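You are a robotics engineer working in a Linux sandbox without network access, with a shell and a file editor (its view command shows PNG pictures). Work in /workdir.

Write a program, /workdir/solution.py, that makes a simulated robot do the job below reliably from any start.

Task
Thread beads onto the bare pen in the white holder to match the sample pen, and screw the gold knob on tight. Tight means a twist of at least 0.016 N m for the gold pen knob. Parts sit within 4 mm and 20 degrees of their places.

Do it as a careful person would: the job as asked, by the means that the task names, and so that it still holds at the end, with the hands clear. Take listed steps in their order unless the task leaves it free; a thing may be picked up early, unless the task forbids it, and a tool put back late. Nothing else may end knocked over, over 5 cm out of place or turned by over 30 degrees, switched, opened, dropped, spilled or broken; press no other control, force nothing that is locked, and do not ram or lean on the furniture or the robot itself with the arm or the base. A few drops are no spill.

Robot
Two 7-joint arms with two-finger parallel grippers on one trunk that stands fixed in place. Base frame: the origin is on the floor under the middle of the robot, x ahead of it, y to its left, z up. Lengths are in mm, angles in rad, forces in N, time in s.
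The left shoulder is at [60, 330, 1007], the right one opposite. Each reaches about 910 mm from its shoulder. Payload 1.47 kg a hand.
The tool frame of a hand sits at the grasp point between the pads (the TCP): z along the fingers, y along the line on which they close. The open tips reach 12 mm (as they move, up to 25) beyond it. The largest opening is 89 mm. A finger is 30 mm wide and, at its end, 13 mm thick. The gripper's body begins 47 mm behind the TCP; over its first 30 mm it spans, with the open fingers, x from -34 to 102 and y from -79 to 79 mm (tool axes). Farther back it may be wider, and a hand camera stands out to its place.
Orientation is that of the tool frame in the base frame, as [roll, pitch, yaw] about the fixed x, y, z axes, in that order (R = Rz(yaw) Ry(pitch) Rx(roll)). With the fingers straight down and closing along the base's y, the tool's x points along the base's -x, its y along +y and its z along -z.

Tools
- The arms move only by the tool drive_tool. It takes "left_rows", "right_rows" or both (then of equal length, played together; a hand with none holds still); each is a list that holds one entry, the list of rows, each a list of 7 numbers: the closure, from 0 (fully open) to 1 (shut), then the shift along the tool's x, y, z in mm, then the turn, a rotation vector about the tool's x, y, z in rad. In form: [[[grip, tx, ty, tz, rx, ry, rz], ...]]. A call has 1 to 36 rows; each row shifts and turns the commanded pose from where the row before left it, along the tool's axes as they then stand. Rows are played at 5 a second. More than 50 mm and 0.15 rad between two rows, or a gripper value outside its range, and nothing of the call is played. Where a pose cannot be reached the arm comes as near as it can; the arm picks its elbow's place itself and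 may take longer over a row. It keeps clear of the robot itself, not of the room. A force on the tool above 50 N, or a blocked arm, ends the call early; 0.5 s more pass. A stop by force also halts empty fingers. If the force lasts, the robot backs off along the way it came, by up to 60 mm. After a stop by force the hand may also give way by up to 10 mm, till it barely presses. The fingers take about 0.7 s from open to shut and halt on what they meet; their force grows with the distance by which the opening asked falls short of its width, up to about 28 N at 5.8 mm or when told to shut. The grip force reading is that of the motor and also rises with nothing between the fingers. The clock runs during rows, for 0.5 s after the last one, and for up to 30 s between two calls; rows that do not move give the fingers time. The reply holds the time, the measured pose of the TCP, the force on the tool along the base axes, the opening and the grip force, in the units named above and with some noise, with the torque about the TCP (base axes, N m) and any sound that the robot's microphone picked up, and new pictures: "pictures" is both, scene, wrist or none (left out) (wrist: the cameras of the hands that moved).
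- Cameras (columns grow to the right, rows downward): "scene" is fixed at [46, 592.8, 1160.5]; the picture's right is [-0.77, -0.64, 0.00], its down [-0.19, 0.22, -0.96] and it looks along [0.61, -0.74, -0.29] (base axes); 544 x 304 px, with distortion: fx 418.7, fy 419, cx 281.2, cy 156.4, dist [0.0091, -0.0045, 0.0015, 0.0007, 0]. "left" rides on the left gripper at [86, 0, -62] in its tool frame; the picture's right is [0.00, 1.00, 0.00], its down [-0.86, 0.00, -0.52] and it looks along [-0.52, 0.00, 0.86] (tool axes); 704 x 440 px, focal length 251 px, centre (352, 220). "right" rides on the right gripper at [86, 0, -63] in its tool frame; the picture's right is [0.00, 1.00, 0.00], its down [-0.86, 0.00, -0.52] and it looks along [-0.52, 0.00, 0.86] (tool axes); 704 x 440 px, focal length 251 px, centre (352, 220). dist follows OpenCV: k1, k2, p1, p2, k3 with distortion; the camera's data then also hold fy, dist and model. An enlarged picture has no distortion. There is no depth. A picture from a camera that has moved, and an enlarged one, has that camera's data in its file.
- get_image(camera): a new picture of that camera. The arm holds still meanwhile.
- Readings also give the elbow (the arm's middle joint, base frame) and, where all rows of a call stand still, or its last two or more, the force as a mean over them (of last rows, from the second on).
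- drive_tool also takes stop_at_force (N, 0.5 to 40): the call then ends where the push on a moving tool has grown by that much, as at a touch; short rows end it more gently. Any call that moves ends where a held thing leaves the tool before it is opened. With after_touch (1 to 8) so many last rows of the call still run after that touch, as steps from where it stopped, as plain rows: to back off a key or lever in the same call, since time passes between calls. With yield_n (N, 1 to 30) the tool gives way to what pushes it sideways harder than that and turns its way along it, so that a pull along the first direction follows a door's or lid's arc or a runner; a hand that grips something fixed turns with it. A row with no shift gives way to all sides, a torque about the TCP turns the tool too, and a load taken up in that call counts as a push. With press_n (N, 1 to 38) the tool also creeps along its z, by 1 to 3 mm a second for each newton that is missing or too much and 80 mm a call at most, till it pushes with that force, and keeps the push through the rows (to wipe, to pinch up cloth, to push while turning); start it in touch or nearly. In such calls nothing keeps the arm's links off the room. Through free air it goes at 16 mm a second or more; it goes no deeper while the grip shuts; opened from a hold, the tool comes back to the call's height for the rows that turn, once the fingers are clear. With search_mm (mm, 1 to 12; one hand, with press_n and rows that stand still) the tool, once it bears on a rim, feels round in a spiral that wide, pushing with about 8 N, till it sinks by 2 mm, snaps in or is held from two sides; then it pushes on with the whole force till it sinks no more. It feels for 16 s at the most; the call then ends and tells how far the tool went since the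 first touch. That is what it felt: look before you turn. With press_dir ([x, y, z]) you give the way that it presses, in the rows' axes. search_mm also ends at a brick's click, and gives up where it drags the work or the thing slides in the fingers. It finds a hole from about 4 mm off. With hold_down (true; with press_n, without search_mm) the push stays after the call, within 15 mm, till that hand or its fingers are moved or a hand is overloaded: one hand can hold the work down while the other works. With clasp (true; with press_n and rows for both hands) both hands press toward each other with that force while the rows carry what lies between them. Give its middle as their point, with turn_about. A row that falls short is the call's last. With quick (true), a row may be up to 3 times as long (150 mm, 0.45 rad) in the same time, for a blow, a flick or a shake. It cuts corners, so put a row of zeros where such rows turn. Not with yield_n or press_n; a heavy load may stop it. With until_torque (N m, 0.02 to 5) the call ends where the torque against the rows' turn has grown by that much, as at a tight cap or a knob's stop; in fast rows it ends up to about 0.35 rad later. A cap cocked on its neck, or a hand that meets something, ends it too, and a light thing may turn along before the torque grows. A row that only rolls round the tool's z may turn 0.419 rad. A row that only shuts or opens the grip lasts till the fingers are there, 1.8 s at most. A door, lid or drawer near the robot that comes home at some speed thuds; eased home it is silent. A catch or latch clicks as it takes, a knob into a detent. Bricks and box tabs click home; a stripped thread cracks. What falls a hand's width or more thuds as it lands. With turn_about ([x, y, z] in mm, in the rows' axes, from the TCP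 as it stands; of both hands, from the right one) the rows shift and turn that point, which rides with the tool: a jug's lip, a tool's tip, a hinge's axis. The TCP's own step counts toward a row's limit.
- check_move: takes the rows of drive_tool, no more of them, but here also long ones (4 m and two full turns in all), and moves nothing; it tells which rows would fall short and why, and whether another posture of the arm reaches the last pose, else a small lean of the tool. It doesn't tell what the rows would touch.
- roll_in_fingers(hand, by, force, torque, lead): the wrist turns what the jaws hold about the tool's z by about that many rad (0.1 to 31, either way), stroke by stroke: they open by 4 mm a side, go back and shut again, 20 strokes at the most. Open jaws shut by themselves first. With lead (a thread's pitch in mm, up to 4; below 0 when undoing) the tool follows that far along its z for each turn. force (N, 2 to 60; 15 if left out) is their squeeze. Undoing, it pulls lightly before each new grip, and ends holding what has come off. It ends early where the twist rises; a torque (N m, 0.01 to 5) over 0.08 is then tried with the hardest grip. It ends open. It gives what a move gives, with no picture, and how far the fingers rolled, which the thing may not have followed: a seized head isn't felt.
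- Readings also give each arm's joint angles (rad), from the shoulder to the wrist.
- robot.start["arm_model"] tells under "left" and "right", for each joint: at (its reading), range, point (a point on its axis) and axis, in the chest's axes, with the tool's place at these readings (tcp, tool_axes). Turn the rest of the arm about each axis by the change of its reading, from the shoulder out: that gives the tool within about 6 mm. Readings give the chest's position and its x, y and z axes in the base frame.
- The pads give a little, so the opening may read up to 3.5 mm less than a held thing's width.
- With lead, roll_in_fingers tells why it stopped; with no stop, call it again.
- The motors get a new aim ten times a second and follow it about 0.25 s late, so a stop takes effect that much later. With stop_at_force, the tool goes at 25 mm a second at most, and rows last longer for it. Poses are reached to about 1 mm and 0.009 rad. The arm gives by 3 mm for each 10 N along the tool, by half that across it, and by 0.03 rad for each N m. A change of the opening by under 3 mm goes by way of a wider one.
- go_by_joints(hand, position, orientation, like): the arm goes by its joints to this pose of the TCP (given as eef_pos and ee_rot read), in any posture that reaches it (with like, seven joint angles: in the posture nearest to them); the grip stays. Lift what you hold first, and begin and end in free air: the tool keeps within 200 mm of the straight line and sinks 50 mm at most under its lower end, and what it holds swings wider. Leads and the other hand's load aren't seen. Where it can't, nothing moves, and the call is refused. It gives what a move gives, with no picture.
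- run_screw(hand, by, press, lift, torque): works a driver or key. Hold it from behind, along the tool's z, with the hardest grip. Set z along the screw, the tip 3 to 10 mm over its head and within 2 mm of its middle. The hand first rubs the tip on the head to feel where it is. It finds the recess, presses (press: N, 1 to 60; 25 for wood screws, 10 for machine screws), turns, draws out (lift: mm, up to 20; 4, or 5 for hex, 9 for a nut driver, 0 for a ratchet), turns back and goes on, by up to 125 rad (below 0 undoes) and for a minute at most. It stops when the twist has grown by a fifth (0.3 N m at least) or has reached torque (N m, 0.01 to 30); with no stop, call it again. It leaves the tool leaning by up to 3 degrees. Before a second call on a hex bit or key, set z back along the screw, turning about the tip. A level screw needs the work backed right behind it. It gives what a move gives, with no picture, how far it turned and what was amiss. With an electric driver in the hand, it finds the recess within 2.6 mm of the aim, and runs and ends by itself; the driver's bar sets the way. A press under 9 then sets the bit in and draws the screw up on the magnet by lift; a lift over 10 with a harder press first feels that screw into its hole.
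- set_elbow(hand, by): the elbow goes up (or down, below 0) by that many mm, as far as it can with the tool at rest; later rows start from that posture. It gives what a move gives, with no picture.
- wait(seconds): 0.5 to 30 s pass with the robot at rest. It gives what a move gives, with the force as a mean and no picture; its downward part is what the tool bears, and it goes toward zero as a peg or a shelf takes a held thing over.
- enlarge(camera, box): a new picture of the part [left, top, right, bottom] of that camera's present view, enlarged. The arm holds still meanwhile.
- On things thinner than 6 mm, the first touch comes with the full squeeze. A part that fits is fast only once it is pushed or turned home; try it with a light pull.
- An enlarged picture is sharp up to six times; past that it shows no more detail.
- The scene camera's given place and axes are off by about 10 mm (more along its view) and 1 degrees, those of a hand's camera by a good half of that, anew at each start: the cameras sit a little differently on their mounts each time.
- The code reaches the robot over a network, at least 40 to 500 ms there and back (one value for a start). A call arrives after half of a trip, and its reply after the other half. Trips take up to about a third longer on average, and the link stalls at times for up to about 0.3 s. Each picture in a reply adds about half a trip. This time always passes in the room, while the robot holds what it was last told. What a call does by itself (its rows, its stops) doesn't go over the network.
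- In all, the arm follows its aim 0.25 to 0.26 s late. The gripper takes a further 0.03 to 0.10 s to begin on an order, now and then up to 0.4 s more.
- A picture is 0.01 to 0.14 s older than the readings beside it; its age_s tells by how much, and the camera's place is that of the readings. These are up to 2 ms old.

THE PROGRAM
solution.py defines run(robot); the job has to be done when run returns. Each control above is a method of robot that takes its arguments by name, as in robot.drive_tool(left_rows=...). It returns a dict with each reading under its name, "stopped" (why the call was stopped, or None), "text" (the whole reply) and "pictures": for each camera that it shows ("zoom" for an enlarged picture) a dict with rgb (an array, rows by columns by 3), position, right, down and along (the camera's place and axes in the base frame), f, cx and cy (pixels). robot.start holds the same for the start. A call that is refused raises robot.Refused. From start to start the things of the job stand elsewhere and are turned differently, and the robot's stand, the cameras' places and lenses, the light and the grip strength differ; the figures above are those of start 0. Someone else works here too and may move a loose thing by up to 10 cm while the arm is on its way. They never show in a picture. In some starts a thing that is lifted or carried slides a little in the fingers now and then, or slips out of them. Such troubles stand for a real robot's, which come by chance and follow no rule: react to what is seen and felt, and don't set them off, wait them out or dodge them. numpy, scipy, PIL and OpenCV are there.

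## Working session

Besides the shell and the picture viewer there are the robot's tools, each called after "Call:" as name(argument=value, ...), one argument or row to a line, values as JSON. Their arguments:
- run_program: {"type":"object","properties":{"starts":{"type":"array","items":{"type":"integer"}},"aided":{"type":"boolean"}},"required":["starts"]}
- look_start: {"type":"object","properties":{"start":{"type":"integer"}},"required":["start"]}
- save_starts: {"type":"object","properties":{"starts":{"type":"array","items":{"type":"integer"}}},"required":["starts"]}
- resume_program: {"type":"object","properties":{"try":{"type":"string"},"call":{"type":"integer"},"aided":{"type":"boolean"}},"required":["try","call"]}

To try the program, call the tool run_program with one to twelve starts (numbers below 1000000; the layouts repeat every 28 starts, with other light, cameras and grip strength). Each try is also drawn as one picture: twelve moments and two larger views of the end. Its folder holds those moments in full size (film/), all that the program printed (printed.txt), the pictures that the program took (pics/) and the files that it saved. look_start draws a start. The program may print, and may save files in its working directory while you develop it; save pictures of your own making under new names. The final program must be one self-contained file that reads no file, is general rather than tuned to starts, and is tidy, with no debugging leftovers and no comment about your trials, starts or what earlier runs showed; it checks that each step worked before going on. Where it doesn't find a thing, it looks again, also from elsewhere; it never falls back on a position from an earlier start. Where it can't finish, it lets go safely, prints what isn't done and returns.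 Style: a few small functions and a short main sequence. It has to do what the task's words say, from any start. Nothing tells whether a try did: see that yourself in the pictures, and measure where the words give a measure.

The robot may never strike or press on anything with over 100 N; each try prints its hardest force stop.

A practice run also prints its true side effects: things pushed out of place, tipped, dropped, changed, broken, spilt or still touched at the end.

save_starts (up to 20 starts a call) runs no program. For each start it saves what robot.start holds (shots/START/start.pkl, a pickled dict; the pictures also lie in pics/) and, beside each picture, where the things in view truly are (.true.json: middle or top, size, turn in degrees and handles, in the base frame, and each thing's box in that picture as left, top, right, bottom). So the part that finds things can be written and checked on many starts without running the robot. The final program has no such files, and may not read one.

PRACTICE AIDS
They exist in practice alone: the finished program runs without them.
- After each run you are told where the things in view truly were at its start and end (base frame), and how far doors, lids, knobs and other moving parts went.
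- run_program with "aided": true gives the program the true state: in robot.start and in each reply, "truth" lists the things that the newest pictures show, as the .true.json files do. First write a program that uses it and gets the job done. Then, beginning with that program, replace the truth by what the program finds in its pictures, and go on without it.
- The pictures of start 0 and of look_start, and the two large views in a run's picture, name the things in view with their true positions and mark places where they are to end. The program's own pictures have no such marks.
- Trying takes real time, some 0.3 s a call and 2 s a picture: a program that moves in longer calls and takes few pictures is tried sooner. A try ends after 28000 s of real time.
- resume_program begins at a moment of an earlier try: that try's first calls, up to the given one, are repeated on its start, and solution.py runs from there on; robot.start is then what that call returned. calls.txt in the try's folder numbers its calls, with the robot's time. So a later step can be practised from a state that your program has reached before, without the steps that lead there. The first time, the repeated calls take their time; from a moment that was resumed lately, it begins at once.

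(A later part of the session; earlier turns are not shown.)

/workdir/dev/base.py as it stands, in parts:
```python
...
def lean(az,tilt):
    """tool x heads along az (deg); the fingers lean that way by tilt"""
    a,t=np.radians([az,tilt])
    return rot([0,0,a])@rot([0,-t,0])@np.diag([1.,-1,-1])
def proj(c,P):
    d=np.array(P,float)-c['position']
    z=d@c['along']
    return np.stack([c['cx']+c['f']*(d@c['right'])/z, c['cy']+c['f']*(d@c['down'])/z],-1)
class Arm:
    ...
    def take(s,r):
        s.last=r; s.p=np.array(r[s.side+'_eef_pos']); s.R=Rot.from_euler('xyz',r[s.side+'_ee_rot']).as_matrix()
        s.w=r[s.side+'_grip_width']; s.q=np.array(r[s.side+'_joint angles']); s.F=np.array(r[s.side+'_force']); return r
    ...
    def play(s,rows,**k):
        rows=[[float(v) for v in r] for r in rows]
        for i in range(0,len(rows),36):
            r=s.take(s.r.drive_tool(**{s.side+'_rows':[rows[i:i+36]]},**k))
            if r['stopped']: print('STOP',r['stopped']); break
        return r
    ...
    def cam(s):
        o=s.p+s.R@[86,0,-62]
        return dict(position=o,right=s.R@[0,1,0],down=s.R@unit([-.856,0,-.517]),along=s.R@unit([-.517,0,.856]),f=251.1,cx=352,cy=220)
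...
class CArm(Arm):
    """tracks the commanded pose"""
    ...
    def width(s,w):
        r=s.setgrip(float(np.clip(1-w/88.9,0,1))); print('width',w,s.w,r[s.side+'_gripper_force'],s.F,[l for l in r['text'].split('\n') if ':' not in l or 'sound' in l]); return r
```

Call:
resume_program(
  try="013_start1",
  call=90,
  aided=true,
)

```text
start 1: the program ran to its end; ended at 304 s after 19 calls; force stops 0; side effects: none; picture: runs/014_start1/film.png
truly, at the start (base frame, mm): bare pen stand middle [613.0, -194.0, 844.0], turned -5.0 degrees; blue hexagon bead middle [587.0, -37.0, 763.0], turned -47.0 degrees; white round bead middle [664.0, -289.0, 756.0], turned 151.0 degrees; purple flower bead middle [616.0, 218.0, 754.0], turned -97.0 degrees; green cube bead middle [740.0, 194.0, 756.0], turned -54.0 degrees; red barrel bead middle [758.0, 32.0, 764.0], turned 159.0 degrees; yellow star bead middle [765.0, -18.0, 762.0], turned -12.0 degrees; pink round bead middle [591.0, 155.0, 757.0], turned -128.0 degrees; gold pen knob middle [732.0, -104.0, 766.0], turned 120.0 degrees; black round bead middle [617.0, 22.0, 765.0], turned -68.0 degrees; orange cube bead middle [677.0, -29.0, 764.0], turned 24.0 degrees; cream bead board middle [674.0, -82.0, 754.0], turned -91.0 degrees; finished sample pen middle [724.0, -213.0, 849.0], turned -91.0 degrees
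truly, at the end (base frame, mm): bare pen stand middle [614.0, -194.0, 844.0], turned -9.0 degrees; blue hexagon bead middle [615.0, -194.0, 847.0], turned -85.0 degrees; white round bead middle [714.0, -370.0, 756.0], turned 153.0 degrees; purple flower bead middle [614.0, -194.0, 857.0], turned -162.0 degrees; green cube bead middle [614.0, -194.0, 868.0], turned -49.0 degrees; red barrel bead middle [614.0, -195.0, 881.0], turned 136.0 degrees; yellow star bead middle [614.0, -196.0, 892.0], turned -32.0 degrees; pink round bead middle [614.0, -195.0, 903.0], turned 173.0 degrees; gold pen knob middle [614.0, -194.0, 933.0], turned -145.0 degrees; finished sample pen middle [724.0, -213.0, 849.0], turned -91.0 degrees; cream bead board middle [674.0, -82.0, 754.0], turned -91.0 degrees; orange cube bead middle [677.0, -30.0, 764.0], turned 24.0 degrees; black round bead middle [617.0, 22.0, 765.0], turned -68.0 degrees; purple exercise book middle [930.0, -108.0, 760.0], turned -85.0 degrees; lower puzzle magazine middle [943.0, -131.0, 752.0], turned -87.0 degrees; colourful sticker magazine middle [951.0, -135.0, 756.0], turned -87.0 degrees
truly, parts that move: top left drawer slides from 0 (shut) to 360 (open) mm: 0 at the start, 0 to 0 on the way, 0 at the end; middle left drawer slides from 0 (shut) to 360 (open) mm: 0 at the start, 0 to 0 on the way, 0 at the end
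: 12.008
strokes: 5
[{'name': 'bare pen stand', 'centre': [614.0, -195.0, 844.0], 'size': [70.0, 70.0, 172.0], 'yaw': -6.0, 'tilt': 0, 'foot_top_z': [758.0, 930.0]}, {'name': 'gold pen knob', 'centre': [614.0, -195.0, 935.0], 'size': [16.0, 16.0, 17.0], 'yaw': 151.0, 'tilt': 0, 'foot_top_z': [927.0, 944.0]}]
time_s: 257.4
left_eef_pos: [380.1, 480.0, 1080.2]
left_ee_rot: [-3.14, -0.171, 0.0]
left_force: [-0.2, -0.2, 0.3]
left_mean force: [0.01, 0.05, 0.24]
left_moment: [-0.01, -0.02, 0.04]
left_grip_width: 25.7
left_gripper_force: 0.1
left_joint angles: [-0.476, -0.555, -0.009, 2.267, 0.077, 1.276, -0.501]
left_elbow: [-36.9, 280.2, 1285.9]
right_eef_pos: [614.0, -195.4, 954.2]
right_ee_rot: [-3.136, 0.016, -0.974]
right_force: [0.0, -0.9, -0.1]
right_mean force: [0.02, 0.27, 0.08]
right_moment: [0.01, 0.02, -0.01]
right_grip_width: 25.1
right_gripper_force: 0.1
right_joint angles: [0.29, 0.347, -0.068, 1.628, 0.042, 1.168, 1.183]
right_elbow: [205.8, -290.2, 1266.8]
chest position: [0.0, 0.0, 1006.9]
chest axes: [[1.0, 0.0, 0.0], [0.0, 1.0, 0.0], [0.0, 0.0, 1.0]]
fingers rolled: 12.008
strokes: 5
[{'name': 'bare pen stand', 'centre': [614.0, -194.0, 844.0], 'size': [70.0, 70.0, 172.0], 'yaw': -8.0, 'tilt': 0, 'foot_top_z': [758.0, 930.0]}, {'name': 'gold pen knob', 'centre': [614.0, -194.0, 934.0], 'size': [16.0, 16.0, 17.0], 'yaw': -177.0, 'tilt': 0, 'foot_top_z': [926.0, 943.0]}]
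time_s: 303.8
left_eef_pos: [380.2, 480.0, 1080.2]
left_ee_rot: [-3.14, -0.171, 0.0]
left_force: [-0.3, -0.2, 0.3]
left_mean force: [0.19, 0.04, 0.02]
left_moment: [0.04, -0.01, 0.0]
left_grip_width: 25.7
left_gripper_force: 0.1
left_joint angles: [-0.475, -0.555, -0.009, 2.267, 0.077, 1.276, -0.499]
left_elbow: [-36.9, 280.2, 1285.9]
right_eef_pos: [614.0, -194.4, 952.7]
right_ee_rot: [-3.133, 0.01, -0.412]
right_force: [-0.1, -0.3, -0.3]
right_mean force: [-0.08, 0.06, 0.14]
right_moment: [0.01, -0.03, 0.0]
right_grip_width: 25.1
right_gripper_force: 0.1
right_joint angles: [0.216, 0.351, 0.021, 1.627, 0.007, 1.166, 0.646]
right_elbow: [204.4, -295.5, 1268.6]
chest position: [0.0, 0.0, 1006.9]
chest axes: [[1.0, 0.0, 0.0], [0.0, 1.0, 0.0], [0.0, 0.0, 1.0]]
fingers rolled: 12.008
strokes: 6
[{'name': 'bare pen stand', 'centre': [614.0, -194.0, 844.0], 'size': [70.0, 70.0, 172.0], 'yaw': -9.0, 'tilt': 0, 'foot_top_z': [758.0, 930.0]}, {'name': 'gold pen knob', 'centre': [614.0, -194.0, 933.0], 'size': [16.0, 16.0, 17.0], 'yaw': -145.0, 'tilt': 0, 'foot_top_z': [924.0, 941.0]}]
```

```bash
cd /workdir && grep -v -E "^(left_|chest|right_joint|right_elbow)" runs/014_start1/printed.txt | cut -c1-330; cat runs/014_start1/calls.txt | tail -20; ls runs/014_start1 runs/014_start1/pics
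```

```text
right go [ 700 -104  960] err [-0.3  0.4  0. ] [-0.17  0.11  0.23] q [ 0.19  0.54  0.11  1.41  0.23  0.94 -0.88] like [ 0.34 -0.3   0.    1.5   0.    0.8  -0.71] 158.0 [251.1, -286.4, 1232.4]
right mv [ 732. -104.  830.] err [ 0.8 -0.4  0. ] [-0.02  0.   -0.22] F [-0.2 -0.1 -0.6] w 27.7 0.0 159.8 []
[{'name': 'gold pen knob', 'centre': [732.0, -104.0, 766.0], 'size': [16.0, 16.0, 17.0], 'yaw': 120.0, 'tilt': 0, 'foot_top_z': [758.0, 775.0]}]
right mv [ 732. -104.  800.] err [-0.2  0.3  1. ] [-0.02  0.   -0.22] F [0.2 0.5 0.4] w 27.7 0.1 161.3 []
right mv [ 732. -104.  787.] err [-0.1 -0.7  0.4] [-0.02  0.   -0.22] F [ 0.2 -0.4  0.2] w 27.7 0.1 163.5 []
width 12 15.7 8.3 [-0.2  0.1 -0.8] []
[ 0.66  0.   20.9 ]
right mv [ 732. -104.  830.] err [-0.5 -0.3  1.1] [-0.02  0.   -0.22] F [ 0.6 -0.6 -0.3] w 15.7 7.7 165.7 []
right mv [ 700. -104.  985.] err [ 1.  -0.9 -1.7] [ 0.23 -0.1  -0.1 ] F [0.  0.5 0.2] w 15.7 8.3 167.9 []
right mv [ 612.67 -194.57  985.  ] err [-1.07 -0.93  0.2 ] [ 0.21 -0.   -0.1 ] F [-0.3 -0.3 -0.2] w 15.7 8.0 169.9 []
right mv [ 612.67 -194.57  962.9 ] err [-0.67 -0.13 -0.3 ] [ 0.32 -0.   -0.1 ] F [-0.7  0.  -0.1] w 15.7 8.1 170.9 []
right mv [ 612.67 -194.57  962.9 ] err [-0.37 -0.13  0.5 ] [ 0.14 -0.   -0.1 ] F [ 0.4  0.3 -0.2] w 15.7 8.3 172.0 []
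STOP stopped in row 11 (right hand): the force on the tool changed by as much as was asked; the commanded pose now lies on the row's line, as far along as the tool got
right mv [ 612.67 -194.57  950.9 ] err [0.73 0.17 6.2 ] [ 0.26 -0.   -0.1 ] F [-1.1  0.5  1.1] w 15.7 8.1 174.7 []
time_s: 174.7
right_eef_pos: [613.4, -194.4, 957.1]
right_ee_rot: [-3.136, 0.0, 1.049]
right_force: [-1.1, 0.5, 1.1]
right_moment: [0.03, 0.0, 0.0]
right_grip_width: 15.7
right_gripper_force: 8.1
right joints allow a turn about the tool's z of: [4.014, -2.269]
stopped in row 11 (right hand): the force on the tool changed by as much as was asked; the commanded pose now lies on the row's line, as far along as the tool got
[{'name': 'gold pen knob', 'centre': [614.0, -194.0, 937.0], 'size': [16.0, 16.0, 17.0], 'yaw': 119.0, 'tilt': 0, 'foot_top_z': [928.0, 945.0]}]
time_s: 212.4
right_eef_pos: [614.1, -194.7, 955.6]
right_ee_rot: [3.14, 0.009, -1.527]
right_force: [0.3, 0.6, 0.1]
right_mean force: [0.14, 0.06, 0.05]
right_moment: [-0.01, 0.02, 0.01]
right_grip_width: 25.1
right_gripper_force: 0.0
fingers rolled: 12.008
strokes: 5
[{'name': 'bare pen stand', 'centre': [614.0, -195.0, 844.0], 'size': [70.0, 70.0, 172.0], 'yaw': -6.0, 'tilt': 0, 'foot_top_z': [758.0, 930.0]}, {'name': 'gold pen knob', 'centre': [614.0, -195.0, 935.0], 'size': [16.0, 16.0, 17.0], 'yaw': 151.0, 'tilt': 0, 'foot_top_z': [927.0, 944.0]}]
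time_s: 257.4
right_eef_pos: [614.0, -195.4, 954.2]
right_ee_rot: [-3.136, 0.016, -0.974]
right_force: [0.0, -0.9, -0.1]
right_mean force: [0.02, 0.27, 0.08]
right_moment: [0.01, 0.02, -0.01]
right_grip_width: 25.1
right_gripper_force: 0.1
fingers rolled: 12.008
strokes: 5
[{'name': 'bare pen stand', 'centre': [614.0, -194.0, 844.0], 'size': [70.0, 70.0, 172.0], 'yaw': -8.0, 'tilt': 0, 'foot_top_z': [758.0, 930.0]}, {'name': 'gold pen knob', 'centre': [614.0, -194.0, 934.0], 'size': [16.0, 16.0, 17.0], 'yaw': -177.0, 'tilt': 0, 'foot_top_z': [926.0, 943.0]}]
time_s: 303.8
right_eef_pos: [614.0, -194.4, 952.7]
right_ee_rot: [-3.133, 0.01, -0.412]
right_force: [-0.1, -0.3, -0.3]
right_mean force: [-0.08, 0.06, 0.14]
right_moment: [0.01, -0.03, 0.0]
right_grip_width: 25.1
right_gripper_force: 0.1
fingers rolled: 12.008
strokes: 6
[{'name': 'bare pen stand', 'centre': [614.0, -194.0, 844.0], 'size': [70.0, 70.0, 172.0], 'yaw': -9.0, 'tilt': 0, 'foot_top_z': [758.0, 930.0]}, {'name': 'gold pen knob', 'centre': [614.0, -194.0, 933.0], 'size': [16.0, 16.0, 17.0], 'yaw': -145.0, 'tilt': 0, 'foot_top_z': [924.0, 941.0]}]
90 155.1 s go_by_joints
91 158.0 s go_by_joints
92 159.8 s drive_tool
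93 160.0 s get_image
94 161.3 s drive_tool
95 163.5 s drive_tool
96 164.6 s drive_tool
97 165.7 s drive_tool
98 167.9 s drive_tool
99 169.9 s drive_tool
100 170.9 s drive_tool
101 172.0 s drive_tool
102 174.7 s drive_tool
103 174.8 s get_image
104 212.4 s roll_in_fingers
105 212.5 s get_image
106 257.4 s roll_in_fingers
107 257.5 s get_image
108 303.8 s roll_in_fingers
109 303.9 s get_image
runs/014_start1:
calls.txt
film
film.png
pics
printed.txt
solution.py

runs/014_start1/pics:
118_right.json
118_right.png
130_right.json
130_right.png
133_right.json
133_right.png
136_right.json
136_right.png
139_right.json
139_right.png
```

View /workdir/runs/014_start1/film.png

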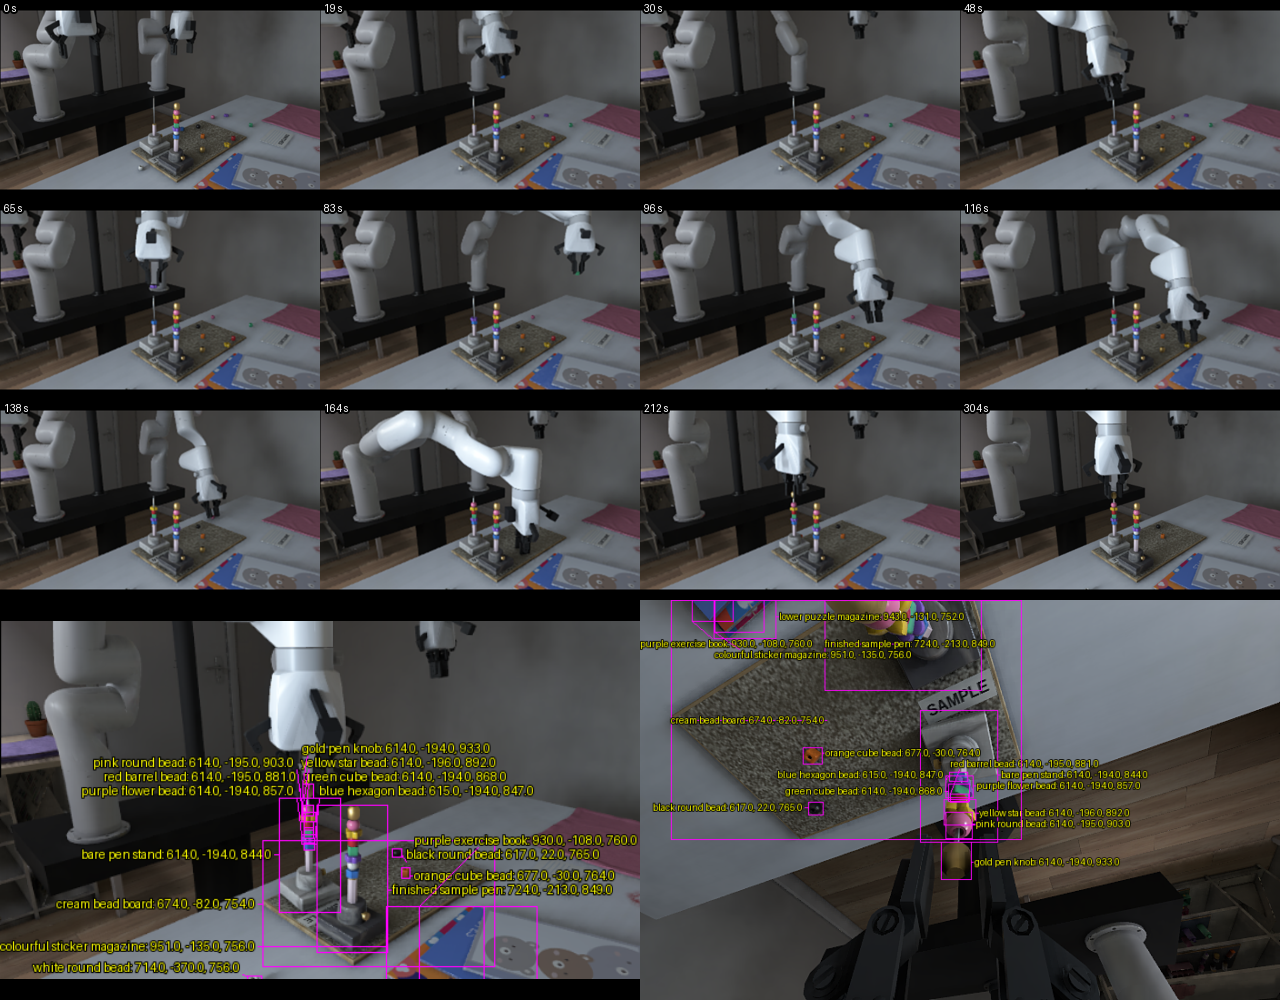

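```bash
cd /workdir && cat > dev/e8.py <<'EOF'
def brief(r): return [l for l in r['text'].split('\n') if not l.startswith(('left_','chest','right_joint','right_elbow','right_ee_rot','right_gripper'))]
def tr(robot):
    r=robot.get_image(camera='right'); print([(t['name'][:9],t['centre'],t['yaw'],t['tilt']) for t in r['truth'] if 'knob' in t['name'] or 'bare' in t['name']])
def run(robot):
    for k in range(3):
        r=robot.roll_in_fingers(hand='right',by=14,force=10,torque=0.03,lead=0.7); print(brief(r)); tr(robot)
EOF
cat dev/base.py dev/e8.py > solution.py
```

```text
(no output)
```

Call:
resume_program(
  try="014_start1",
  call=108,
  aided=true,
)

```text
start 1: the program ran to its end; ended at 348 s after 6 calls; force stops 0; side effects: none; picture: runs/015_start1/film.png
truly, at the start (base frame, mm): bare pen stand middle [613.0, -194.0, 844.0], turned -5.0 degrees; blue hexagon bead middle [587.0, -37.0, 763.0], turned -47.0 degrees; white round bead middle [664.0, -289.0, 756.0], turned 151.0 degrees; purple flower bead middle [616.0, 218.0, 754.0], turned -97.0 degrees; green cube bead middle [740.0, 194.0, 756.0], turned -54.0 degrees; red barrel bead middle [758.0, 32.0, 764.0], turned 159.0 degrees; yellow star bead middle [765.0, -18.0, 762.0], turned -12.0 degrees; pink round bead middle [591.0, 155.0, 757.0], turned -128.0 degrees; gold pen knob middle [732.0, -104.0, 766.0], turned 120.0 degrees; black round bead middle [617.0, 22.0, 765.0], turned -68.0 degrees; orange cube bead middle [677.0, -29.0, 764.0], turned 24.0 degrees; cream bead board middle [674.0, -82.0, 754.0], turned -91.0 degrees; finished sample pen middle [724.0, -213.0, 849.0], turned -91.0 degrees
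truly, at the end (base frame, mm): bare pen stand middle [616.0, -195.0, 844.0], turned -35.0 degrees; blue hexagon bead middle [616.0, -195.0, 847.0], turned -113.0 degrees; white round bead middle [714.0, -370.0, 756.0], turned 153.0 degrees; purple flower bead middle [616.0, -195.0, 857.0], turned 170.0 degrees; green cube bead middle [616.0, -195.0, 868.0], turned -78.0 degrees; red barrel bead middle [616.0, -195.0, 881.0], turned 106.0 degrees; yellow star bead middle [615.0, -196.0, 892.0], turned -62.0 degrees; pink round bead middle [616.0, -195.0, 903.0], turned 140.0 degrees; gold pen knob middle [616.0, -195.0, 932.0], turned 91.0 degrees; finished sample pen middle [724.0, -213.0, 849.0], turned -91.0 degrees; cream bead board middle [674.0, -82.0, 754.0], turned -91.0 degrees; orange cube bead middle [677.0, -30.0, 764.0], turned 24.0 degrees; black round bead middle [617.0, 21.0, 765.0], turned -68.0 degrees; purple exercise book middle [930.0, -108.0, 760.0], turned -85.0 degrees; colourful sticker magazine middle [951.0, -135.0, 756.0], turned -87.0 degrees; plastic sticker wallet middle [953.0, -76.0, 764.0], turned -72.0 degrees
['time_s: 318.8', 'right_eef_pos: [615.5, -194.5, 955.3]', 'right_force: [0.5, 0.0, 0.2]', 'right_mean force: [0.06, -0.16, 0.06]', 'right_moment: [0.01, 0.01, 0.0]', 'right_grip_width: 24.6', 'fingers rolled: 1.449', 'strokes: 3', 'stopped: the twist at the wrist rose to the torque asked for']
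[('bare pen ', [615.0, -195.0, 844.0], -29.0, 0), ('gold pen ', [615.0, -195.0, 932.0], 96.0, 0)]
['time_s: 337.4', 'right_eef_pos: [615.9, -194.9, 955.3]', 'right_force: [0.8, 0.8, -0.3]', 'right_mean force: [0.11, 0.09, 0.07]', 'right_moment: [0.02, -0.01, -0.01]', 'right_grip_width: 24.6', 'fingers rolled: 0.035', 'strokes: 2', 'stopped: the twist at the wrist rose to the torque asked for']
[('bare pen ', [616.0, -195.0, 844.0], -35.0, 0), ('gold pen ', [616.0, -195.0, 932.0], 90.0, 0)]
['time_s: 348.3', 'right_eef_pos: [615.8, -194.6, 955.7]', 'right_force: [0.4, -0.5, 0.6]', 'right_mean force: [0.05, -0.14, 0.11]', 'right_moment: [-0.02, 0.01, 0.02]', 'right_grip_width: 24.1', 'fingers rolled: 0.035', 'strokes: 2', 'stopped: the twist at the wrist rose to the torque asked for']
[('bare pen ', [616.0, -195.0, 844.0], -35.0, 0), ('gold pen ', [616.0, -195.0, 932.0], 91.0, 0)]
```

```bash
cd /workdir && cat > dev/e9.py <<'EOF'
def brief(r): return [l for l in r['text'].split('\n') if not l.startswith(('left_','chest','right_','time'))]
def tr(robot):
    r=robot.get_image(camera='right'); return [(t['name'][:9],t['centre'],t['yaw'],t['tilt']) for t in r['truth'] if 'knob' in t['name'] or 'bare' in t['name']]
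def mom(robot,n=16):
    R=[robot.wait(seconds=.5) for k in range(n)]; M=np.array([r['right_moment'] for r in R])
    return np.round(1000*M.mean(0)),np.round(1000*M.std(0)),np.mean([r['right_mean force'] for r in R],0)
def run(robot):
    a=CArm(robot,'right'); a.grip=1-25/88.9
    a.play([[a.grip,0,0,0,0,0,-.3]]*4)
    print('open',mom(robot))
    a.width(12); print('shut',mom(robot),tr(robot))
    yaw=lambda: np.degrees(np.arctan2(a.R[1,0],a.R[0,0]))
    for k in range(8):
        r=a.play([[a.grip,0,0,0,0,0,.02]]*36,until_torque=.02); print(round(yaw(),1),r['time_s'],brief(r),mom(robot),tr(robot))
EOF
cat dev/base.py dev/e9.py > solution.py
```

```text
(no output)
```

Call:
resume_program(
  try="014_start1",
  call=108,
  aided=true,
)

```text
start 1: the program ran to its end; ended at 514 s after 179 calls; force stops 0; side effects: pen knob is still touched; picture: runs/016_start1/film.png
truly, at the start (base frame, mm): bare pen stand middle [613.0, -194.0, 844.0], turned -5.0 degrees; blue hexagon bead middle [587.0, -37.0, 763.0], turned -47.0 degrees; white round bead middle [664.0, -289.0, 756.0], turned 151.0 degrees; purple flower bead middle [616.0, 218.0, 754.0], turned -97.0 degrees; green cube bead middle [740.0, 194.0, 756.0], turned -54.0 degrees; red barrel bead middle [758.0, 32.0, 764.0], turned 159.0 degrees; yellow star bead middle [765.0, -18.0, 762.0], turned -12.0 degrees; pink round bead middle [591.0, 155.0, 757.0], turned -128.0 degrees; gold pen knob middle [732.0, -104.0, 766.0], turned 120.0 degrees; black round bead middle [617.0, 22.0, 765.0], turned -68.0 degrees; orange cube bead middle [677.0, -29.0, 764.0], turned 24.0 degrees; cream bead board middle [674.0, -82.0, 754.0], turned -91.0 degrees; finished sample pen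 middle [724.0, -213.0, 849.0], turned -91.0 degrees
truly, at the end (base frame, mm): bare pen stand middle [616.0, -194.0, 844.0], turned -23.0 degrees; blue hexagon bead middle [617.0, -195.0, 847.0], turned -101.0 degrees; white round bead middle [714.0, -370.0, 756.0], turned 153.0 degrees; purple flower bead middle [616.0, -195.0, 857.0], turned -178.0 degrees; green cube bead middle [617.0, -195.0, 868.0], turned -66.0 degrees; red barrel bead middle [616.0, -195.0, 881.0], turned 118.0 degrees; yellow star bead middle [616.0, -196.0, 892.0], turned -50.0 degrees; pink round bead middle [616.0, -195.0, 903.0], turned 152.0 degrees; gold pen knob middle [616.0, -194.0, 932.0], turned 104.0 degrees; finished sample pen middle [724.0, -213.0, 849.0], turned -91.0 degrees; cream bead board middle [674.0, -82.0, 754.0], turned -91.0 degrees; orange cube bead middle [677.0, -30.0, 764.0], turned 24.0 degrees; black round bead middle [617.0, 21.0, 765.0], turned -68.0 degrees; purple exercise book middle [930.0, -108.0, 760.0], turned -85.0 degrees; lower puzzle magazine middle [943.0, -131.0, 752.0], turned -87.0 degrees; colourful sticker magazine middle [951.0, -135.0, 756.0], turned -87.0 degrees
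.0, 0), ('gold pen ', [616.0, -194.0, 933.0], 113.0, 0)]
STOP stopped in row 5 (right hand): the torque grew by the amount asked; the commanded pose is now the measured one
-58.0 420.1 ["right joints allow a turn about the tool's z of: [1.92, -4.887]", 'stopped in row 5 (right hand): the torque grew by the amount asked; the commanded pose is now the measured one'] (array([-4., -3., 12.]), array([17., 25., 22.]), array([-0.04, -0.05,  0.04])) [('bare pen ', [616.0, -194.0, 844.0], -23.0, 0), ('gold pen ', [616.0, -194.0, 932.0], 109.0, 0)]
STOP stopped in row 3 (right hand): the torque grew by the amount asked; the commanded pose is now the measured one
-59.7 439.2 ["right joints allow a turn about the tool's z of: [1.92, -4.538]", 'stopped in row 3 (right hand): the torque grew by the amount asked; the commanded pose is now the measured one'] (array([-9., -1.,  5.]), array([18., 22., 17.]), array([-0.01, -0.01,  0.06])) [('bare pen ', [616.0, -194.0, 844.0], -23.0, 0), ('gold pen ', [616.0, -194.0, 932.0], 107.0, 0)]
STOP stopped in row 3 (right hand): the torque grew by the amount asked; the commanded pose is now the measured one
-60.5 458.1 ["right joints allow a turn about the tool's z of: [1.92, -4.538]", 'stopped in row 3 (right hand): the torque grew by the amount asked; the commanded pose is now the measured one'] (array([ 7., 12.,  4.]), array([19., 29., 19.]), array([-0.03, -0.04, -0.01])) [('bare pen ', [616.0, -194.0, 844.0], -23.0, 0), ('gold pen ', [616.0, -194.0, 932.0], 106.0, 0)]
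STOP stopped in row 3 (right hand): the torque grew by the amount asked; the commanded pose is now the measured one
-61.0 477.0 ["right joints allow a turn about the tool's z of: [1.92, -4.538]", 'stopped in row 3 (right hand): the torque grew by the amount asked; the commanded pose is now the measured one'] (array([-1.,  4., -5.]), array([21., 21., 23.]), array([ 0.07, -0.14,  0.01])) [('bare pen ', [616.0, -194.0, 844.0], -23.0, 0), ('gold pen ', [616.0, -194.0, 932.0], 105.0, 0)]
STOP stopped in row 3 (right hand): the torque grew by the amount asked; the commanded pose is now the measured one
-62.2 495.9 ["right joints allow a turn about the tool's z of: [1.92, -4.538]", 'stopped in row 3 (right hand): the torque grew by the amount asked; the commanded pose is now the measured one'] (array([  1.,  -6., -10.]), array([14., 17., 17.]), array([ 0.04, -0.01, -0.03])) [('bare pen ', [616.0, -194.0, 844.0], -23.0, 0), ('gold pen ', [616.0, -194.0, 932.0], 104.0, 0)]
```

```bash
cd /workdir && cat $(ls -d runs/* | tail -1)/printed.txt | grep -v ^STOP | cut -c1-520
```

```text
open (array([ 8., -2., -2.]), array([14., 14., 17.]), array([-0.08,  0.05,  0.03]))
width 12 15.3 7.3 [ 0.5  0.  -0.1] []
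shut (array([-22.,   1.,   2.]), array([24., 20., 22.]), array([-0.13, -0.11,  0.29])) [('bare pen ', [616.0, -194.0, 844.0], -22.0, 0), ('gold pen ', [616.0, -194.0, 933.0], -149.0, 0)]
4.2 350.5 ["right joints allow a turn about the tool's z of: [2.967, -3.316]"] (array([  4.,  -4., -14.]), array([20., 20., 16.]), array([ 0.16, -0.01,  0.41])) [('bare pen ', [616.0, -194.0, 844.0], -23.0, 0), ('gold pen ', [616.0, -194.0, 933.0], 171.0, 0)]
-37.1 376.3 ["right joints allow a turn about the tool's z of: [2.269, -4.538]"] (array([-1., -7., -6.]), array([22., 23., 18.]), array([-0.08, -0.1 ,  2.69])) [('bare pen ', [616.0, -194.0, 844.0], -23.0, 0), ('gold pen ', [616.0, -194.0, 933.0], 129.0, 0)]
-53.5 399.8 ["right joints allow a turn about the tool's z of: [1.92, -4.363]", 'stopped in row 16 (right hand): the torque grew by the amount asked; the commanded pose is now the measured one'] (array([ 2., -6., 10.]), array([16., 21., 23.]), array([0.08, 0.05, 0.13])) [('bare pen ', [616.0, -194.0, 844.0], -23.0, 0), ('gold pen ', [616.0, -194.0, 933.0], 113.0, 0)]
-58.0 420.1 ["right joints allow a turn about the tool's z of: [1.92, -4.887]", 'stopped in row 5 (right hand): the torque grew by the amount asked; the commanded pose is now the measured one'] (array([-4., -3., 12.]), array([17., 25., 22.]), array([-0.04, -0.05,  0.04])) [('bare pen ', [616.0, -194.0, 844.0], -23.0, 0), ('gold pen ', [616.0, -194.0, 932.0], 109.0, 0)]
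-59.7 439.2 ["right joints allow a turn about the tool's z of: [1.92, -4.538]", 'stopped in row 3 (right hand): the torque grew by the amount asked; the commanded pose is now the measured one'] (array([-9., -1.,  5.]), array([18., 22., 17.]), array([-0.01, -0.01,  0.06])) [('bare pen ', [616.0, -194.0, 844.0], -23.0, 0), ('gold pen ', [616.0, -194.0, 932.0], 107.0, 0)]
-60.5 458.1 ["right joints allow a turn about the tool's z of: [1.92, -4.538]", 'stopped in row 3 (right hand): the torque grew by the amount asked; the commanded pose is now the measured one'] (array([ 7., 12.,  4.]), array([19., 29., 19.]), array([-0.03, -0.04, -0.01])) [('bare pen ', [616.0, -194.0, 844.0], -23.0, 0), ('gold pen ', [616.0, -194.0, 932.0], 106.0, 0)]
-61.0 477.0 ["right joints allow a turn about the tool's z of: [1.92, -4.538]", 'stopped in row 3 (right hand): the torque grew by the amount asked; the commanded pose is now the measured one'] (array([-1.,  4., -5.]), array([21., 21., 23.]), array([ 0.07, -0.14,  0.01])) [('bare pen ', [616.0, -194.0, 844.0], -23.0, 0), ('gold pen ', [616.0, -194.0, 932.0], 105.0, 0)]
-62.2 495.9 ["right joints allow a turn about the tool's z of: [1.92, -4.538]", 'stopped in row 3 (right hand): the torque grew by the amount asked; the commanded pose is now the measured one'] (array([  1.,  -6., -10.]), array([14., 17., 17.]), array([ 0.04, -0.01, -0.03])) [('bare pen ', [616.0, -194.0, 844.0], -23.0, 0), ('gold pen ', [616.0, -194.0, 932.0], 104.0, 0)]
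```

```bash
cd /workdir && cat > dev/e10.py <<'EOF'
def brief(r): return [l for l in r['text'].split('\n') if not l.startswith(('left_','chest','right_','time','right j'))]
def tr(robot):
    r=robot.get_image(camera='right'); return [(t['name'][:9],t['centre'],t['yaw'],t['tilt']) for t in r['truth'] if 'knob' in t['name'] or 'bare' in t['name']]
def mom(robot,n=10):
    R=[robot.wait(seconds=.5) for k in range(n)]; M=np.array([r['right_moment'] for r in R])
    return np.round(1000*M.mean(0)),np.mean([r['right_mean force'] for r in R],0)
def run(robot):
    a=CArm(robot,'right'); a.grip=1-25/88.9
    print(tr(robot))
    a.play([[a.grip,0,0,0,0,0,-.3]]*4); print(tr(robot))
    a.width(8); print('shut',mom(robot),tr(robot))
    yaw=lambda: np.degrees(np.arctan2(a.R[1,0],a.R[0,0]))
    a.play([[a.grip,0,0,-2,0,0,0]]*3); print('lifted',mom(robot,4),tr(robot))
    a.play([[a.grip,0,0,2,0,0,0]]*3); a.play([[a.grip,0,0,1,0,0,0]]*3); print('pressed',mom(robot,4),tr(robot))
    a.play([[a.grip,0,0,0,0,0,.1]]*14); print(round(yaw(),1),mom(robot),tr(robot))
    for k in range(14):
        r=a.play([[a.grip,0,0,0,0,0,.03]]*(4 if k<9 else 10)); print(round(yaw(),1),brief(r),mom(robot),tr(robot))
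EOF
cat dev/base.py dev/e10.py > solution.py
```

```text
(no output)
```

Call:
resume_program(
  try="014_start1",
  call=108,
  aided=true,
)

```text
start 1: the program ran to its end; ended at 531 s after 208 calls; force stops 0; side effects: pen knob is still touched; picture: runs/017_start1/film.png
truly, at the start (base frame, mm): bare pen stand middle [613.0, -194.0, 844.0], turned -5.0 degrees; blue hexagon bead middle [587.0, -37.0, 763.0], turned -47.0 degrees; white round bead middle [664.0, -289.0, 756.0], turned 151.0 degrees; purple flower bead middle [616.0, 218.0, 754.0], turned -97.0 degrees; green cube bead middle [740.0, 194.0, 756.0], turned -54.0 degrees; red barrel bead middle [758.0, 32.0, 764.0], turned 159.0 degrees; yellow star bead middle [765.0, -18.0, 762.0], turned -12.0 degrees; pink round bead middle [591.0, 155.0, 757.0], turned -128.0 degrees; gold pen knob middle [732.0, -104.0, 766.0], turned 120.0 degrees; black round bead middle [617.0, 22.0, 765.0], turned -68.0 degrees; orange cube bead middle [677.0, -29.0, 764.0], turned 24.0 degrees; cream bead board middle [674.0, -82.0, 754.0], turned -91.0 degrees; finished sample pen middle [724.0, -213.0, 849.0], turned -91.0 degrees
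truly, at the end (base frame, mm): bare pen stand middle [615.0, -194.0, 844.0], turned -28.0 degrees; blue hexagon bead middle [615.0, -194.0, 847.0], turned -106.0 degrees; white round bead middle [714.0, -370.0, 756.0], turned 153.0 degrees; purple flower bead middle [615.0, -194.0, 857.0], turned 177.0 degrees; green cube bead middle [615.0, -194.0, 868.0], turned -71.0 degrees; red barrel bead middle [615.0, -194.0, 881.0], turned 114.0 degrees; yellow star bead middle [614.0, -195.0, 892.0], turned -55.0 degrees; pink round bead middle [615.0, -194.0, 903.0], turned 148.0 degrees; gold pen knob middle [615.0, -194.0, 932.0], turned 96.0 degrees; finished sample pen middle [723.0, -212.0, 849.0], turned -91.0 degrees; cream bead board middle [674.0, -81.0, 754.0], turned -91.0 degrees; orange cube bead middle [677.0, -29.0, 764.0], turned 24.0 degrees; black round bead middle [617.0, 23.0, 765.0], turned -68.0 degrees; purple exercise book middle [930.0, -108.0, 760.0], turned -85.0 degrees; lower puzzle magazine middle [943.0, -131.0, 752.0], turned -87.0 degrees; colourful sticker magazine middle [951.0, -135.0, 756.0], turned -87.0 degrees
', [616.0, -195.0, 933.0], -150.0, 0)]
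-34.5 (array([-22., -33.,  -4.]), array([ 0.55, -1.55,  4.98])) [('bare pen ', [615.0, -194.0, 844.0], -24.0, 0), ('gold pen ', [615.0, -194.0, 933.0], 131.0, 0)]
-41.8 [] (array([-21.,   8.,   7.]), array([-0.16, -1.15,  5.29])) [('bare pen ', [615.0, -194.0, 844.0], -24.0, 0), ('gold pen ', [615.0, -194.0, 932.0], 124.0, 0)]
-48.4 [] (array([ 0., -8.,  1.]), array([ 0.5 , -0.75,  4.76])) [('bare pen ', [615.0, -194.0, 844.0], -24.0, 0), ('gold pen ', [615.0, -193.0, 932.0], 117.0, 0)]
-55.3 [] (array([ 8.,  6., 12.]), array([-0.51,  0.04,  6.24])) [('bare pen ', [615.0, -194.0, 844.0], -24.0, 0), ('gold pen ', [615.0, -194.0, 932.0], 110.0, 0)]
-62.1 [] (array([-21.,  28.,   1.]), array([-0.7 , -1.1 ,  6.21])) [('bare pen ', [616.0, -193.0, 844.0], -24.0, 0), ('gold pen ', [616.0, -193.0, 932.0], 103.0, 0)]
-68.9 [] (array([ -4., -17.,  24.]), array([-0.43,  0.25,  6.26])) [('bare pen ', [616.0, -193.0, 844.0], -25.0, 0), ('gold pen ', [616.0, -193.0, 932.0], 100.0, 0)]
-75.8 [] (array([ 1., 14., 17.]), array([-0.26, -0.04,  5.01])) [('bare pen ', [616.0, -193.0, 844.0], -25.0, 0), ('gold pen ', [616.0, -193.0, 932.0], 99.0, 0)]
-82.6 [] (array([ 4., 27., 14.]), array([-0.82,  0.21,  6.28])) [('bare pen ', [616.0, -193.0, 844.0], -25.0, 0), ('gold pen ', [616.0, -193.0, 932.0], 99.0, 0)]
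-89.5 [] (array([-12.,  31.,  -2.]), array([-0.66, -0.06,  6.12])) [('bare pen ', [616.0, -193.0, 844.0], -25.0, 0), ('gold pen ', [616.0, -193.0, 932.0], 99.0, 0)]
-96.2 [] (array([ 1., 12., -2.]), array([-0.77,  0.2 ,  6.03])) [('bare pen ', [616.0, -193.0, 844.0], -25.0, 0), ('gold pen ', [616.0, -193.0, 932.0], 99.0, 0)]
-113.6 [] (array([-16., -37.,   1.]), array([ 0.64, -0.47,  5.97])) [('bare pen ', [616.0, -194.0, 844.0], -26.0, 0), ('gold pen ', [616.0, -194.0, 932.0], 98.0, 0)]
-130.6 [] (array([24.,  4., 75.]), array([ 0.34, -0.29,  6.32])) [('bare pen ', [616.0, -194.0, 844.0], -26.0, 0), ('gold pen ', [616.0, -193.0, 932.0], 98.0, 0)]
-148.0 [] (array([ -9., -13.,  16.]), array([ 1.52, -0.88,  5.96])) [('bare pen ', [615.0, -194.0, 844.0], -27.0, 0), ('gold pen ', [615.0, -194.0, 932.0], 97.0, 0)]
-165.3 [] (array([  4., -21.,  32.]), array([ 1.15, -0.96,  6.01])) [('bare pen ', [615.0, -194.0, 844.0], -28.0, 0), ('gold pen ', [615.0, -194.0, 932.0], 96.0, 0)]
177.4 [] (array([27.,  8.,  1.]), array([ 0.37, -0.75,  7.46])) [('bare pen ', [615.0, -194.0, 844.0], -28.0, 0), ('gold pen ', [615.0, -194.0, 932.0], 96.0, 0)]
```

```bash
cd /workdir && cat $(ls -d runs/* | tail -1)/printed.txt | grep -v ^STOP | cut -c1-320
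```

```text
[('bare pen ', [616.0, -194.0, 844.0], -22.0, 0), ('gold pen ', [616.0, -194.0, 933.0], -147.0, 0)]
[('bare pen ', [616.0, -194.0, 844.0], -22.0, 0), ('gold pen ', [616.0, -194.0, 933.0], -147.0, 0)]
width 8 15.2 14.7 [0.4 0.1 0.3] []
shut (array([  6., -10.,   1.]), array([0.17, 0.07, 0.1 ])) [('bare pen ', [616.0, -194.0, 844.0], -22.0, 0), ('gold pen ', [616.0, -194.0, 933.0], -148.0, 0)]
lifted (array([ 0.,  0., 20.]), array([ 0.03,  0.04, -3.92])) [('bare pen ', [616.0, -195.0, 848.0], -22.0, 0), ('gold pen ', [616.0, -194.0, 937.0], -148.0, 0)]
pressed (array([-50.,  15., -12.]), array([-0.27, -2.22,  7.39])) [('bare pen ', [616.0, -195.0, 844.0], -23.0, 0), ('gold pen ', [616.0, -195.0, 933.0], -150.0, 0)]
-34.5 (array([-22., -33.,  -4.]), array([ 0.55, -1.55,  4.98])) [('bare pen ', [615.0, -194.0, 844.0], -24.0, 0), ('gold pen ', [615.0, -194.0, 933.0], 131.0, 0)]
-41.8 [] (array([-21.,   8.,   7.]), array([-0.16, -1.15,  5.29])) [('bare pen ', [615.0, -194.0, 844.0], -24.0, 0), ('gold pen ', [615.0, -194.0, 932.0], 124.0, 0)]
-48.4 [] (array([ 0., -8.,  1.]), array([ 0.5 , -0.75,  4.76])) [('bare pen ', [615.0, -194.0, 844.0], -24.0, 0), ('gold pen ', [615.0, -193.0, 932.0], 117.0, 0)]
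-55.3 [] (array([ 8.,  6., 12.]), array([-0.51,  0.04,  6.24])) [('bare pen ', [615.0, -194.0, 844.0], -24.0, 0), ('gold pen ', [615.0, -194.0, 932.0], 110.0, 0)]
-62.1 [] (array([-21.,  28.,   1.]), array([-0.7 , -1.1 ,  6.21])) [('bare pen ', [616.0, -193.0, 844.0], -24.0, 0), ('gold pen ', [616.0, -193.0, 932.0], 103.0, 0)]
-68.9 [] (array([ -4., -17.,  24.]), array([-0.43,  0.25,  6.26])) [('bare pen ', [616.0, -193.0, 844.0], -25.0, 0), ('gold pen ', [616.0, -193.0, 932.0], 100.0, 0)]
-75.8 [] (array([ 1., 14., 17.]), array([-0.26, -0.04,  5.01])) [('bare pen ', [616.0, -193.0, 844.0], -25.0, 0), ('gold pen ', [616.0, -193.0, 932.0], 99.0, 0)]
-82.6 [] (array([ 4., 27., 14.]), array([-0.82,  0.21,  6.28])) [('bare pen ', [616.0, -193.0, 844.0], -25.0, 0), ('gold pen ', [616.0, -193.0, 932.0], 99.0, 0)]
-89.5 [] (array([-12.,  31.,  -2.]), array([-0.66, -0.06,  6.12])) [('bare pen ', [616.0, -193.0, 844.0], -25.0, 0), ('gold pen ', [616.0, -193.0, 932.0], 99.0, 0)]
-96.2 [] (array([ 1., 12., -2.]), array([-0.77,  0.2 ,  6.03])) [('bare pen ', [616.0, -193.0, 844.0], -25.0, 0), ('gold pen ', [616.0, -193.0, 932.0], 99.0, 0)]
-113.6 [] (array([-16., -37.,   1.]), array([ 0.64, -0.47,  5.97])) [('bare pen ', [616.0, -194.0, 844.0], -26.0, 0), ('gold pen ', [616.0, -194.0, 932.0], 98.0, 0)]
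-130.6 [] (array([24.,  4., 75.]), array([ 0.34, -0.29,  6.32])) [('bare pen ', [616.0, -194.0, 844.0], -26.0, 0), ('gold pen ', [616.0, -193.0, 932.0], 98.0, 0)]
-148.0 [] (array([ -9., -13.,  16.]), array([ 1.52, -0.88,  5.96])) [('bare pen ', [615.0, -194.0, 844.0], -27.0, 0), ('gold pen ', [615.0, -194.0, 932.0], 97.0, 0)]
-165.3 [] (array([  4., -21.,  32.]), array([ 1.15, -0.96,  6.01])) [('bare pen ', [615.0, -194.0, 844.0], -28.0, 0), ('gold pen ', [615.0, -194.0, 932.0], 96.0, 0)]
177.4 [] (array([27.,  8.,  1.]), array([ 0.37, -0.75,  7.46])) [('bare pen ', [615.0, -194.0, 844.0], -28.0, 0), ('gold pen ', [615.0, -194.0, 932.0], 96.0, 0)]
```

```bash
cd /workdir && python3 - <<'EOF'
import pickle,numpy as np
d=pickle.load(open('shots/0/start.pkl','rb'))
print(d['arm_model']['left']); print(d['pictures']['left'].keys())
EOF
cat > dev/c1.py <<'EOF'
SH={'left':np.array([60,330,1007.]),'right':np.array([60,-330,1007.])}
def stretch(side,p,R):
    d=SH[side]-(p-247*R[:,2]); a=d@R[:,2]
    return np.hypot(np.linalg.norm(d-a*R[:,2])-76,a)
def go(a,p,R):
    sg=-1 if a.side=='left' else 1
    out=np.arctan2(*(np.array(p)-247*R[:,2]-SH[a.side])[1::-1]); head=np.arctan2(R[1,1],R[0,1])+np.pi/2
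    rel=(head-out+np.pi)%(2*np.pi)-np.pi
    return a.take(a.r.go_by_joints(hand=a.side,position=[float(v) for v in p],orientation=[float(v) for v in Rot.from_matrix(R).as_euler('xyz')],like=[float(v) for v in [sg*out,0,0,1.5,0,0.8,-sg*rel]]))
def run(robot):
    T={t['name']:t for t in robot.start['truth']}
    A={s:Arm(robot,s) for s in SH}; log=[]
    def park(a): go(a,[380,480*np.sign(SH[a.side][1]),1080],lean(0,10))
    def keep(a,r,tag):
        z=dict(r['pictures']['zoom']); z['rgb']=cv2.imencode('.png',z['rgb'])[1]
        log.append(dict(z,side=a.side,tag=tag,p=a.p,R=a.R,q=a.q)); T.update({t['name']:t for t in r['truth'] if 'size' in t})
    def look(a,P,beta,tilt,azs,k,tag):
        for az in azs:
            R=lean(az,tilt); off=R@[86,0,-62]; h=1020+off[2]-P[2]
            p=P+np.r_[-h*np.tan(np.radians(beta))*np.array([np.cos(np.radians(az)),np.sin(np.radians(az))]),h]-off
            if not 250<stretch(a.side,p,R)<625: continue
            try: go(a,p,R)
            except robot.Refused: print('refused',tag,a.side,p,az,stretch(a.side,p,R)); continue
            u,v=proj(a.cam(),P); w,h=352/k,220/k; u=np.clip(u,w,704-w); v=np.clip(v,h,440-h)
            keep(a,robot.enlarge(camera=a.side,box=[int(round(x)) for x in(u-w,v-h,u+w,v+h)]),tag); return az
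        print('no view',tag,a.side)
    for a in A.values(): park(a)
    for a in A.values():
        m=np.sign(SH[a.side][1])
        for x,y,z,az,t in [(500,220,1060,-10,35),(620,340,1050,-75,42),(680,170,1040,-60,20),(560,40,1050,15,22),(470,60,1050,-25,45)]:
            go(a,[x,m*y,z],lean(m*az,t)); keep(a,robot.enlarge(camera=a.side,box=[100,0,604,315]),'survey')
        park(a)
    for a in A.values():
        m=np.sign(SH[a.side][1])
        for n,t in list(T.items()):
            if 'size' not in t: continue
            P=np.array(t['centre']); out=np.degrees(np.arctan2(*(P-SH[a.side])[1::-1]))
            if n in('bare pen stand','finished sample pen'):
                look(a,P+[0,0,15],45,50,out-m*np.array([0,20,40,-20,60,-40,80]),2.5,n)
            elif (n.endswith('bead') or 'knob' in n) and P[1]*m>=0 and n[:5] not in('black','orang'):
                look(a,P,25,35,out-m*np.array([0,30,-30,60,-60,90]),6,n)
                look(a,P,-10,22,out-m*np.array([0,30,-30]),6,n) is not None or look(a,P,5,35,out-m*np.array([30,-30]),6,n)
        park(a)
    pickle.dump((log,T),open('log.pkl','wb'))
EOF
cat dev/base.py dev/c1.py > solution.py
```

```text
{'at': [0.90705, -0.33371, -0.24906, 2.03278, -0.08186, 1.43344, -2.45934], 'range': [[-3.05433, 3.05433], [-2.02458, 2.05949], [-3.05433, 3.05433], [-0.05236, 3.15905], [-3.05433, 3.05433], [-1.65806, 3.10669], [-3.05433, 3.05433]], 'point': [[60.0, 330.0, 0.0], [60.0, 330.0, 0.0], [0.9, 405.6, 276.8], [40.7, 375.7, 293.5], [316.2, 159.9, 323.1], [316.2, 159.9, 323.1], [375.2, 112.0, 226.1]], 'axis': [[0.0, 0.0, -1.0], [0.7877, 0.6161, 0.0], [0.2018, -0.258, -0.9448], [0.6199, 0.7805, -0.0807], [-0.7687, 0.6247, 0.137], [0.6307, 0.776, 0.0003], [-0.0002, -0.0003, 1.0]], 'slides': [False, False, False, False, False, False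, False], 'tcp': [375.2, 112.1, 76.3], 'tool_axes': [[-1.0, 0.0002, -0.0002], [0.0002, 1.0, 0.0003], [0.0002, 0.0003, -1.0]]}
dict_keys(['position', 'right', 'down', 'along', 'f', 'cx', 'cy', 'age_s', 'rgb'])
```

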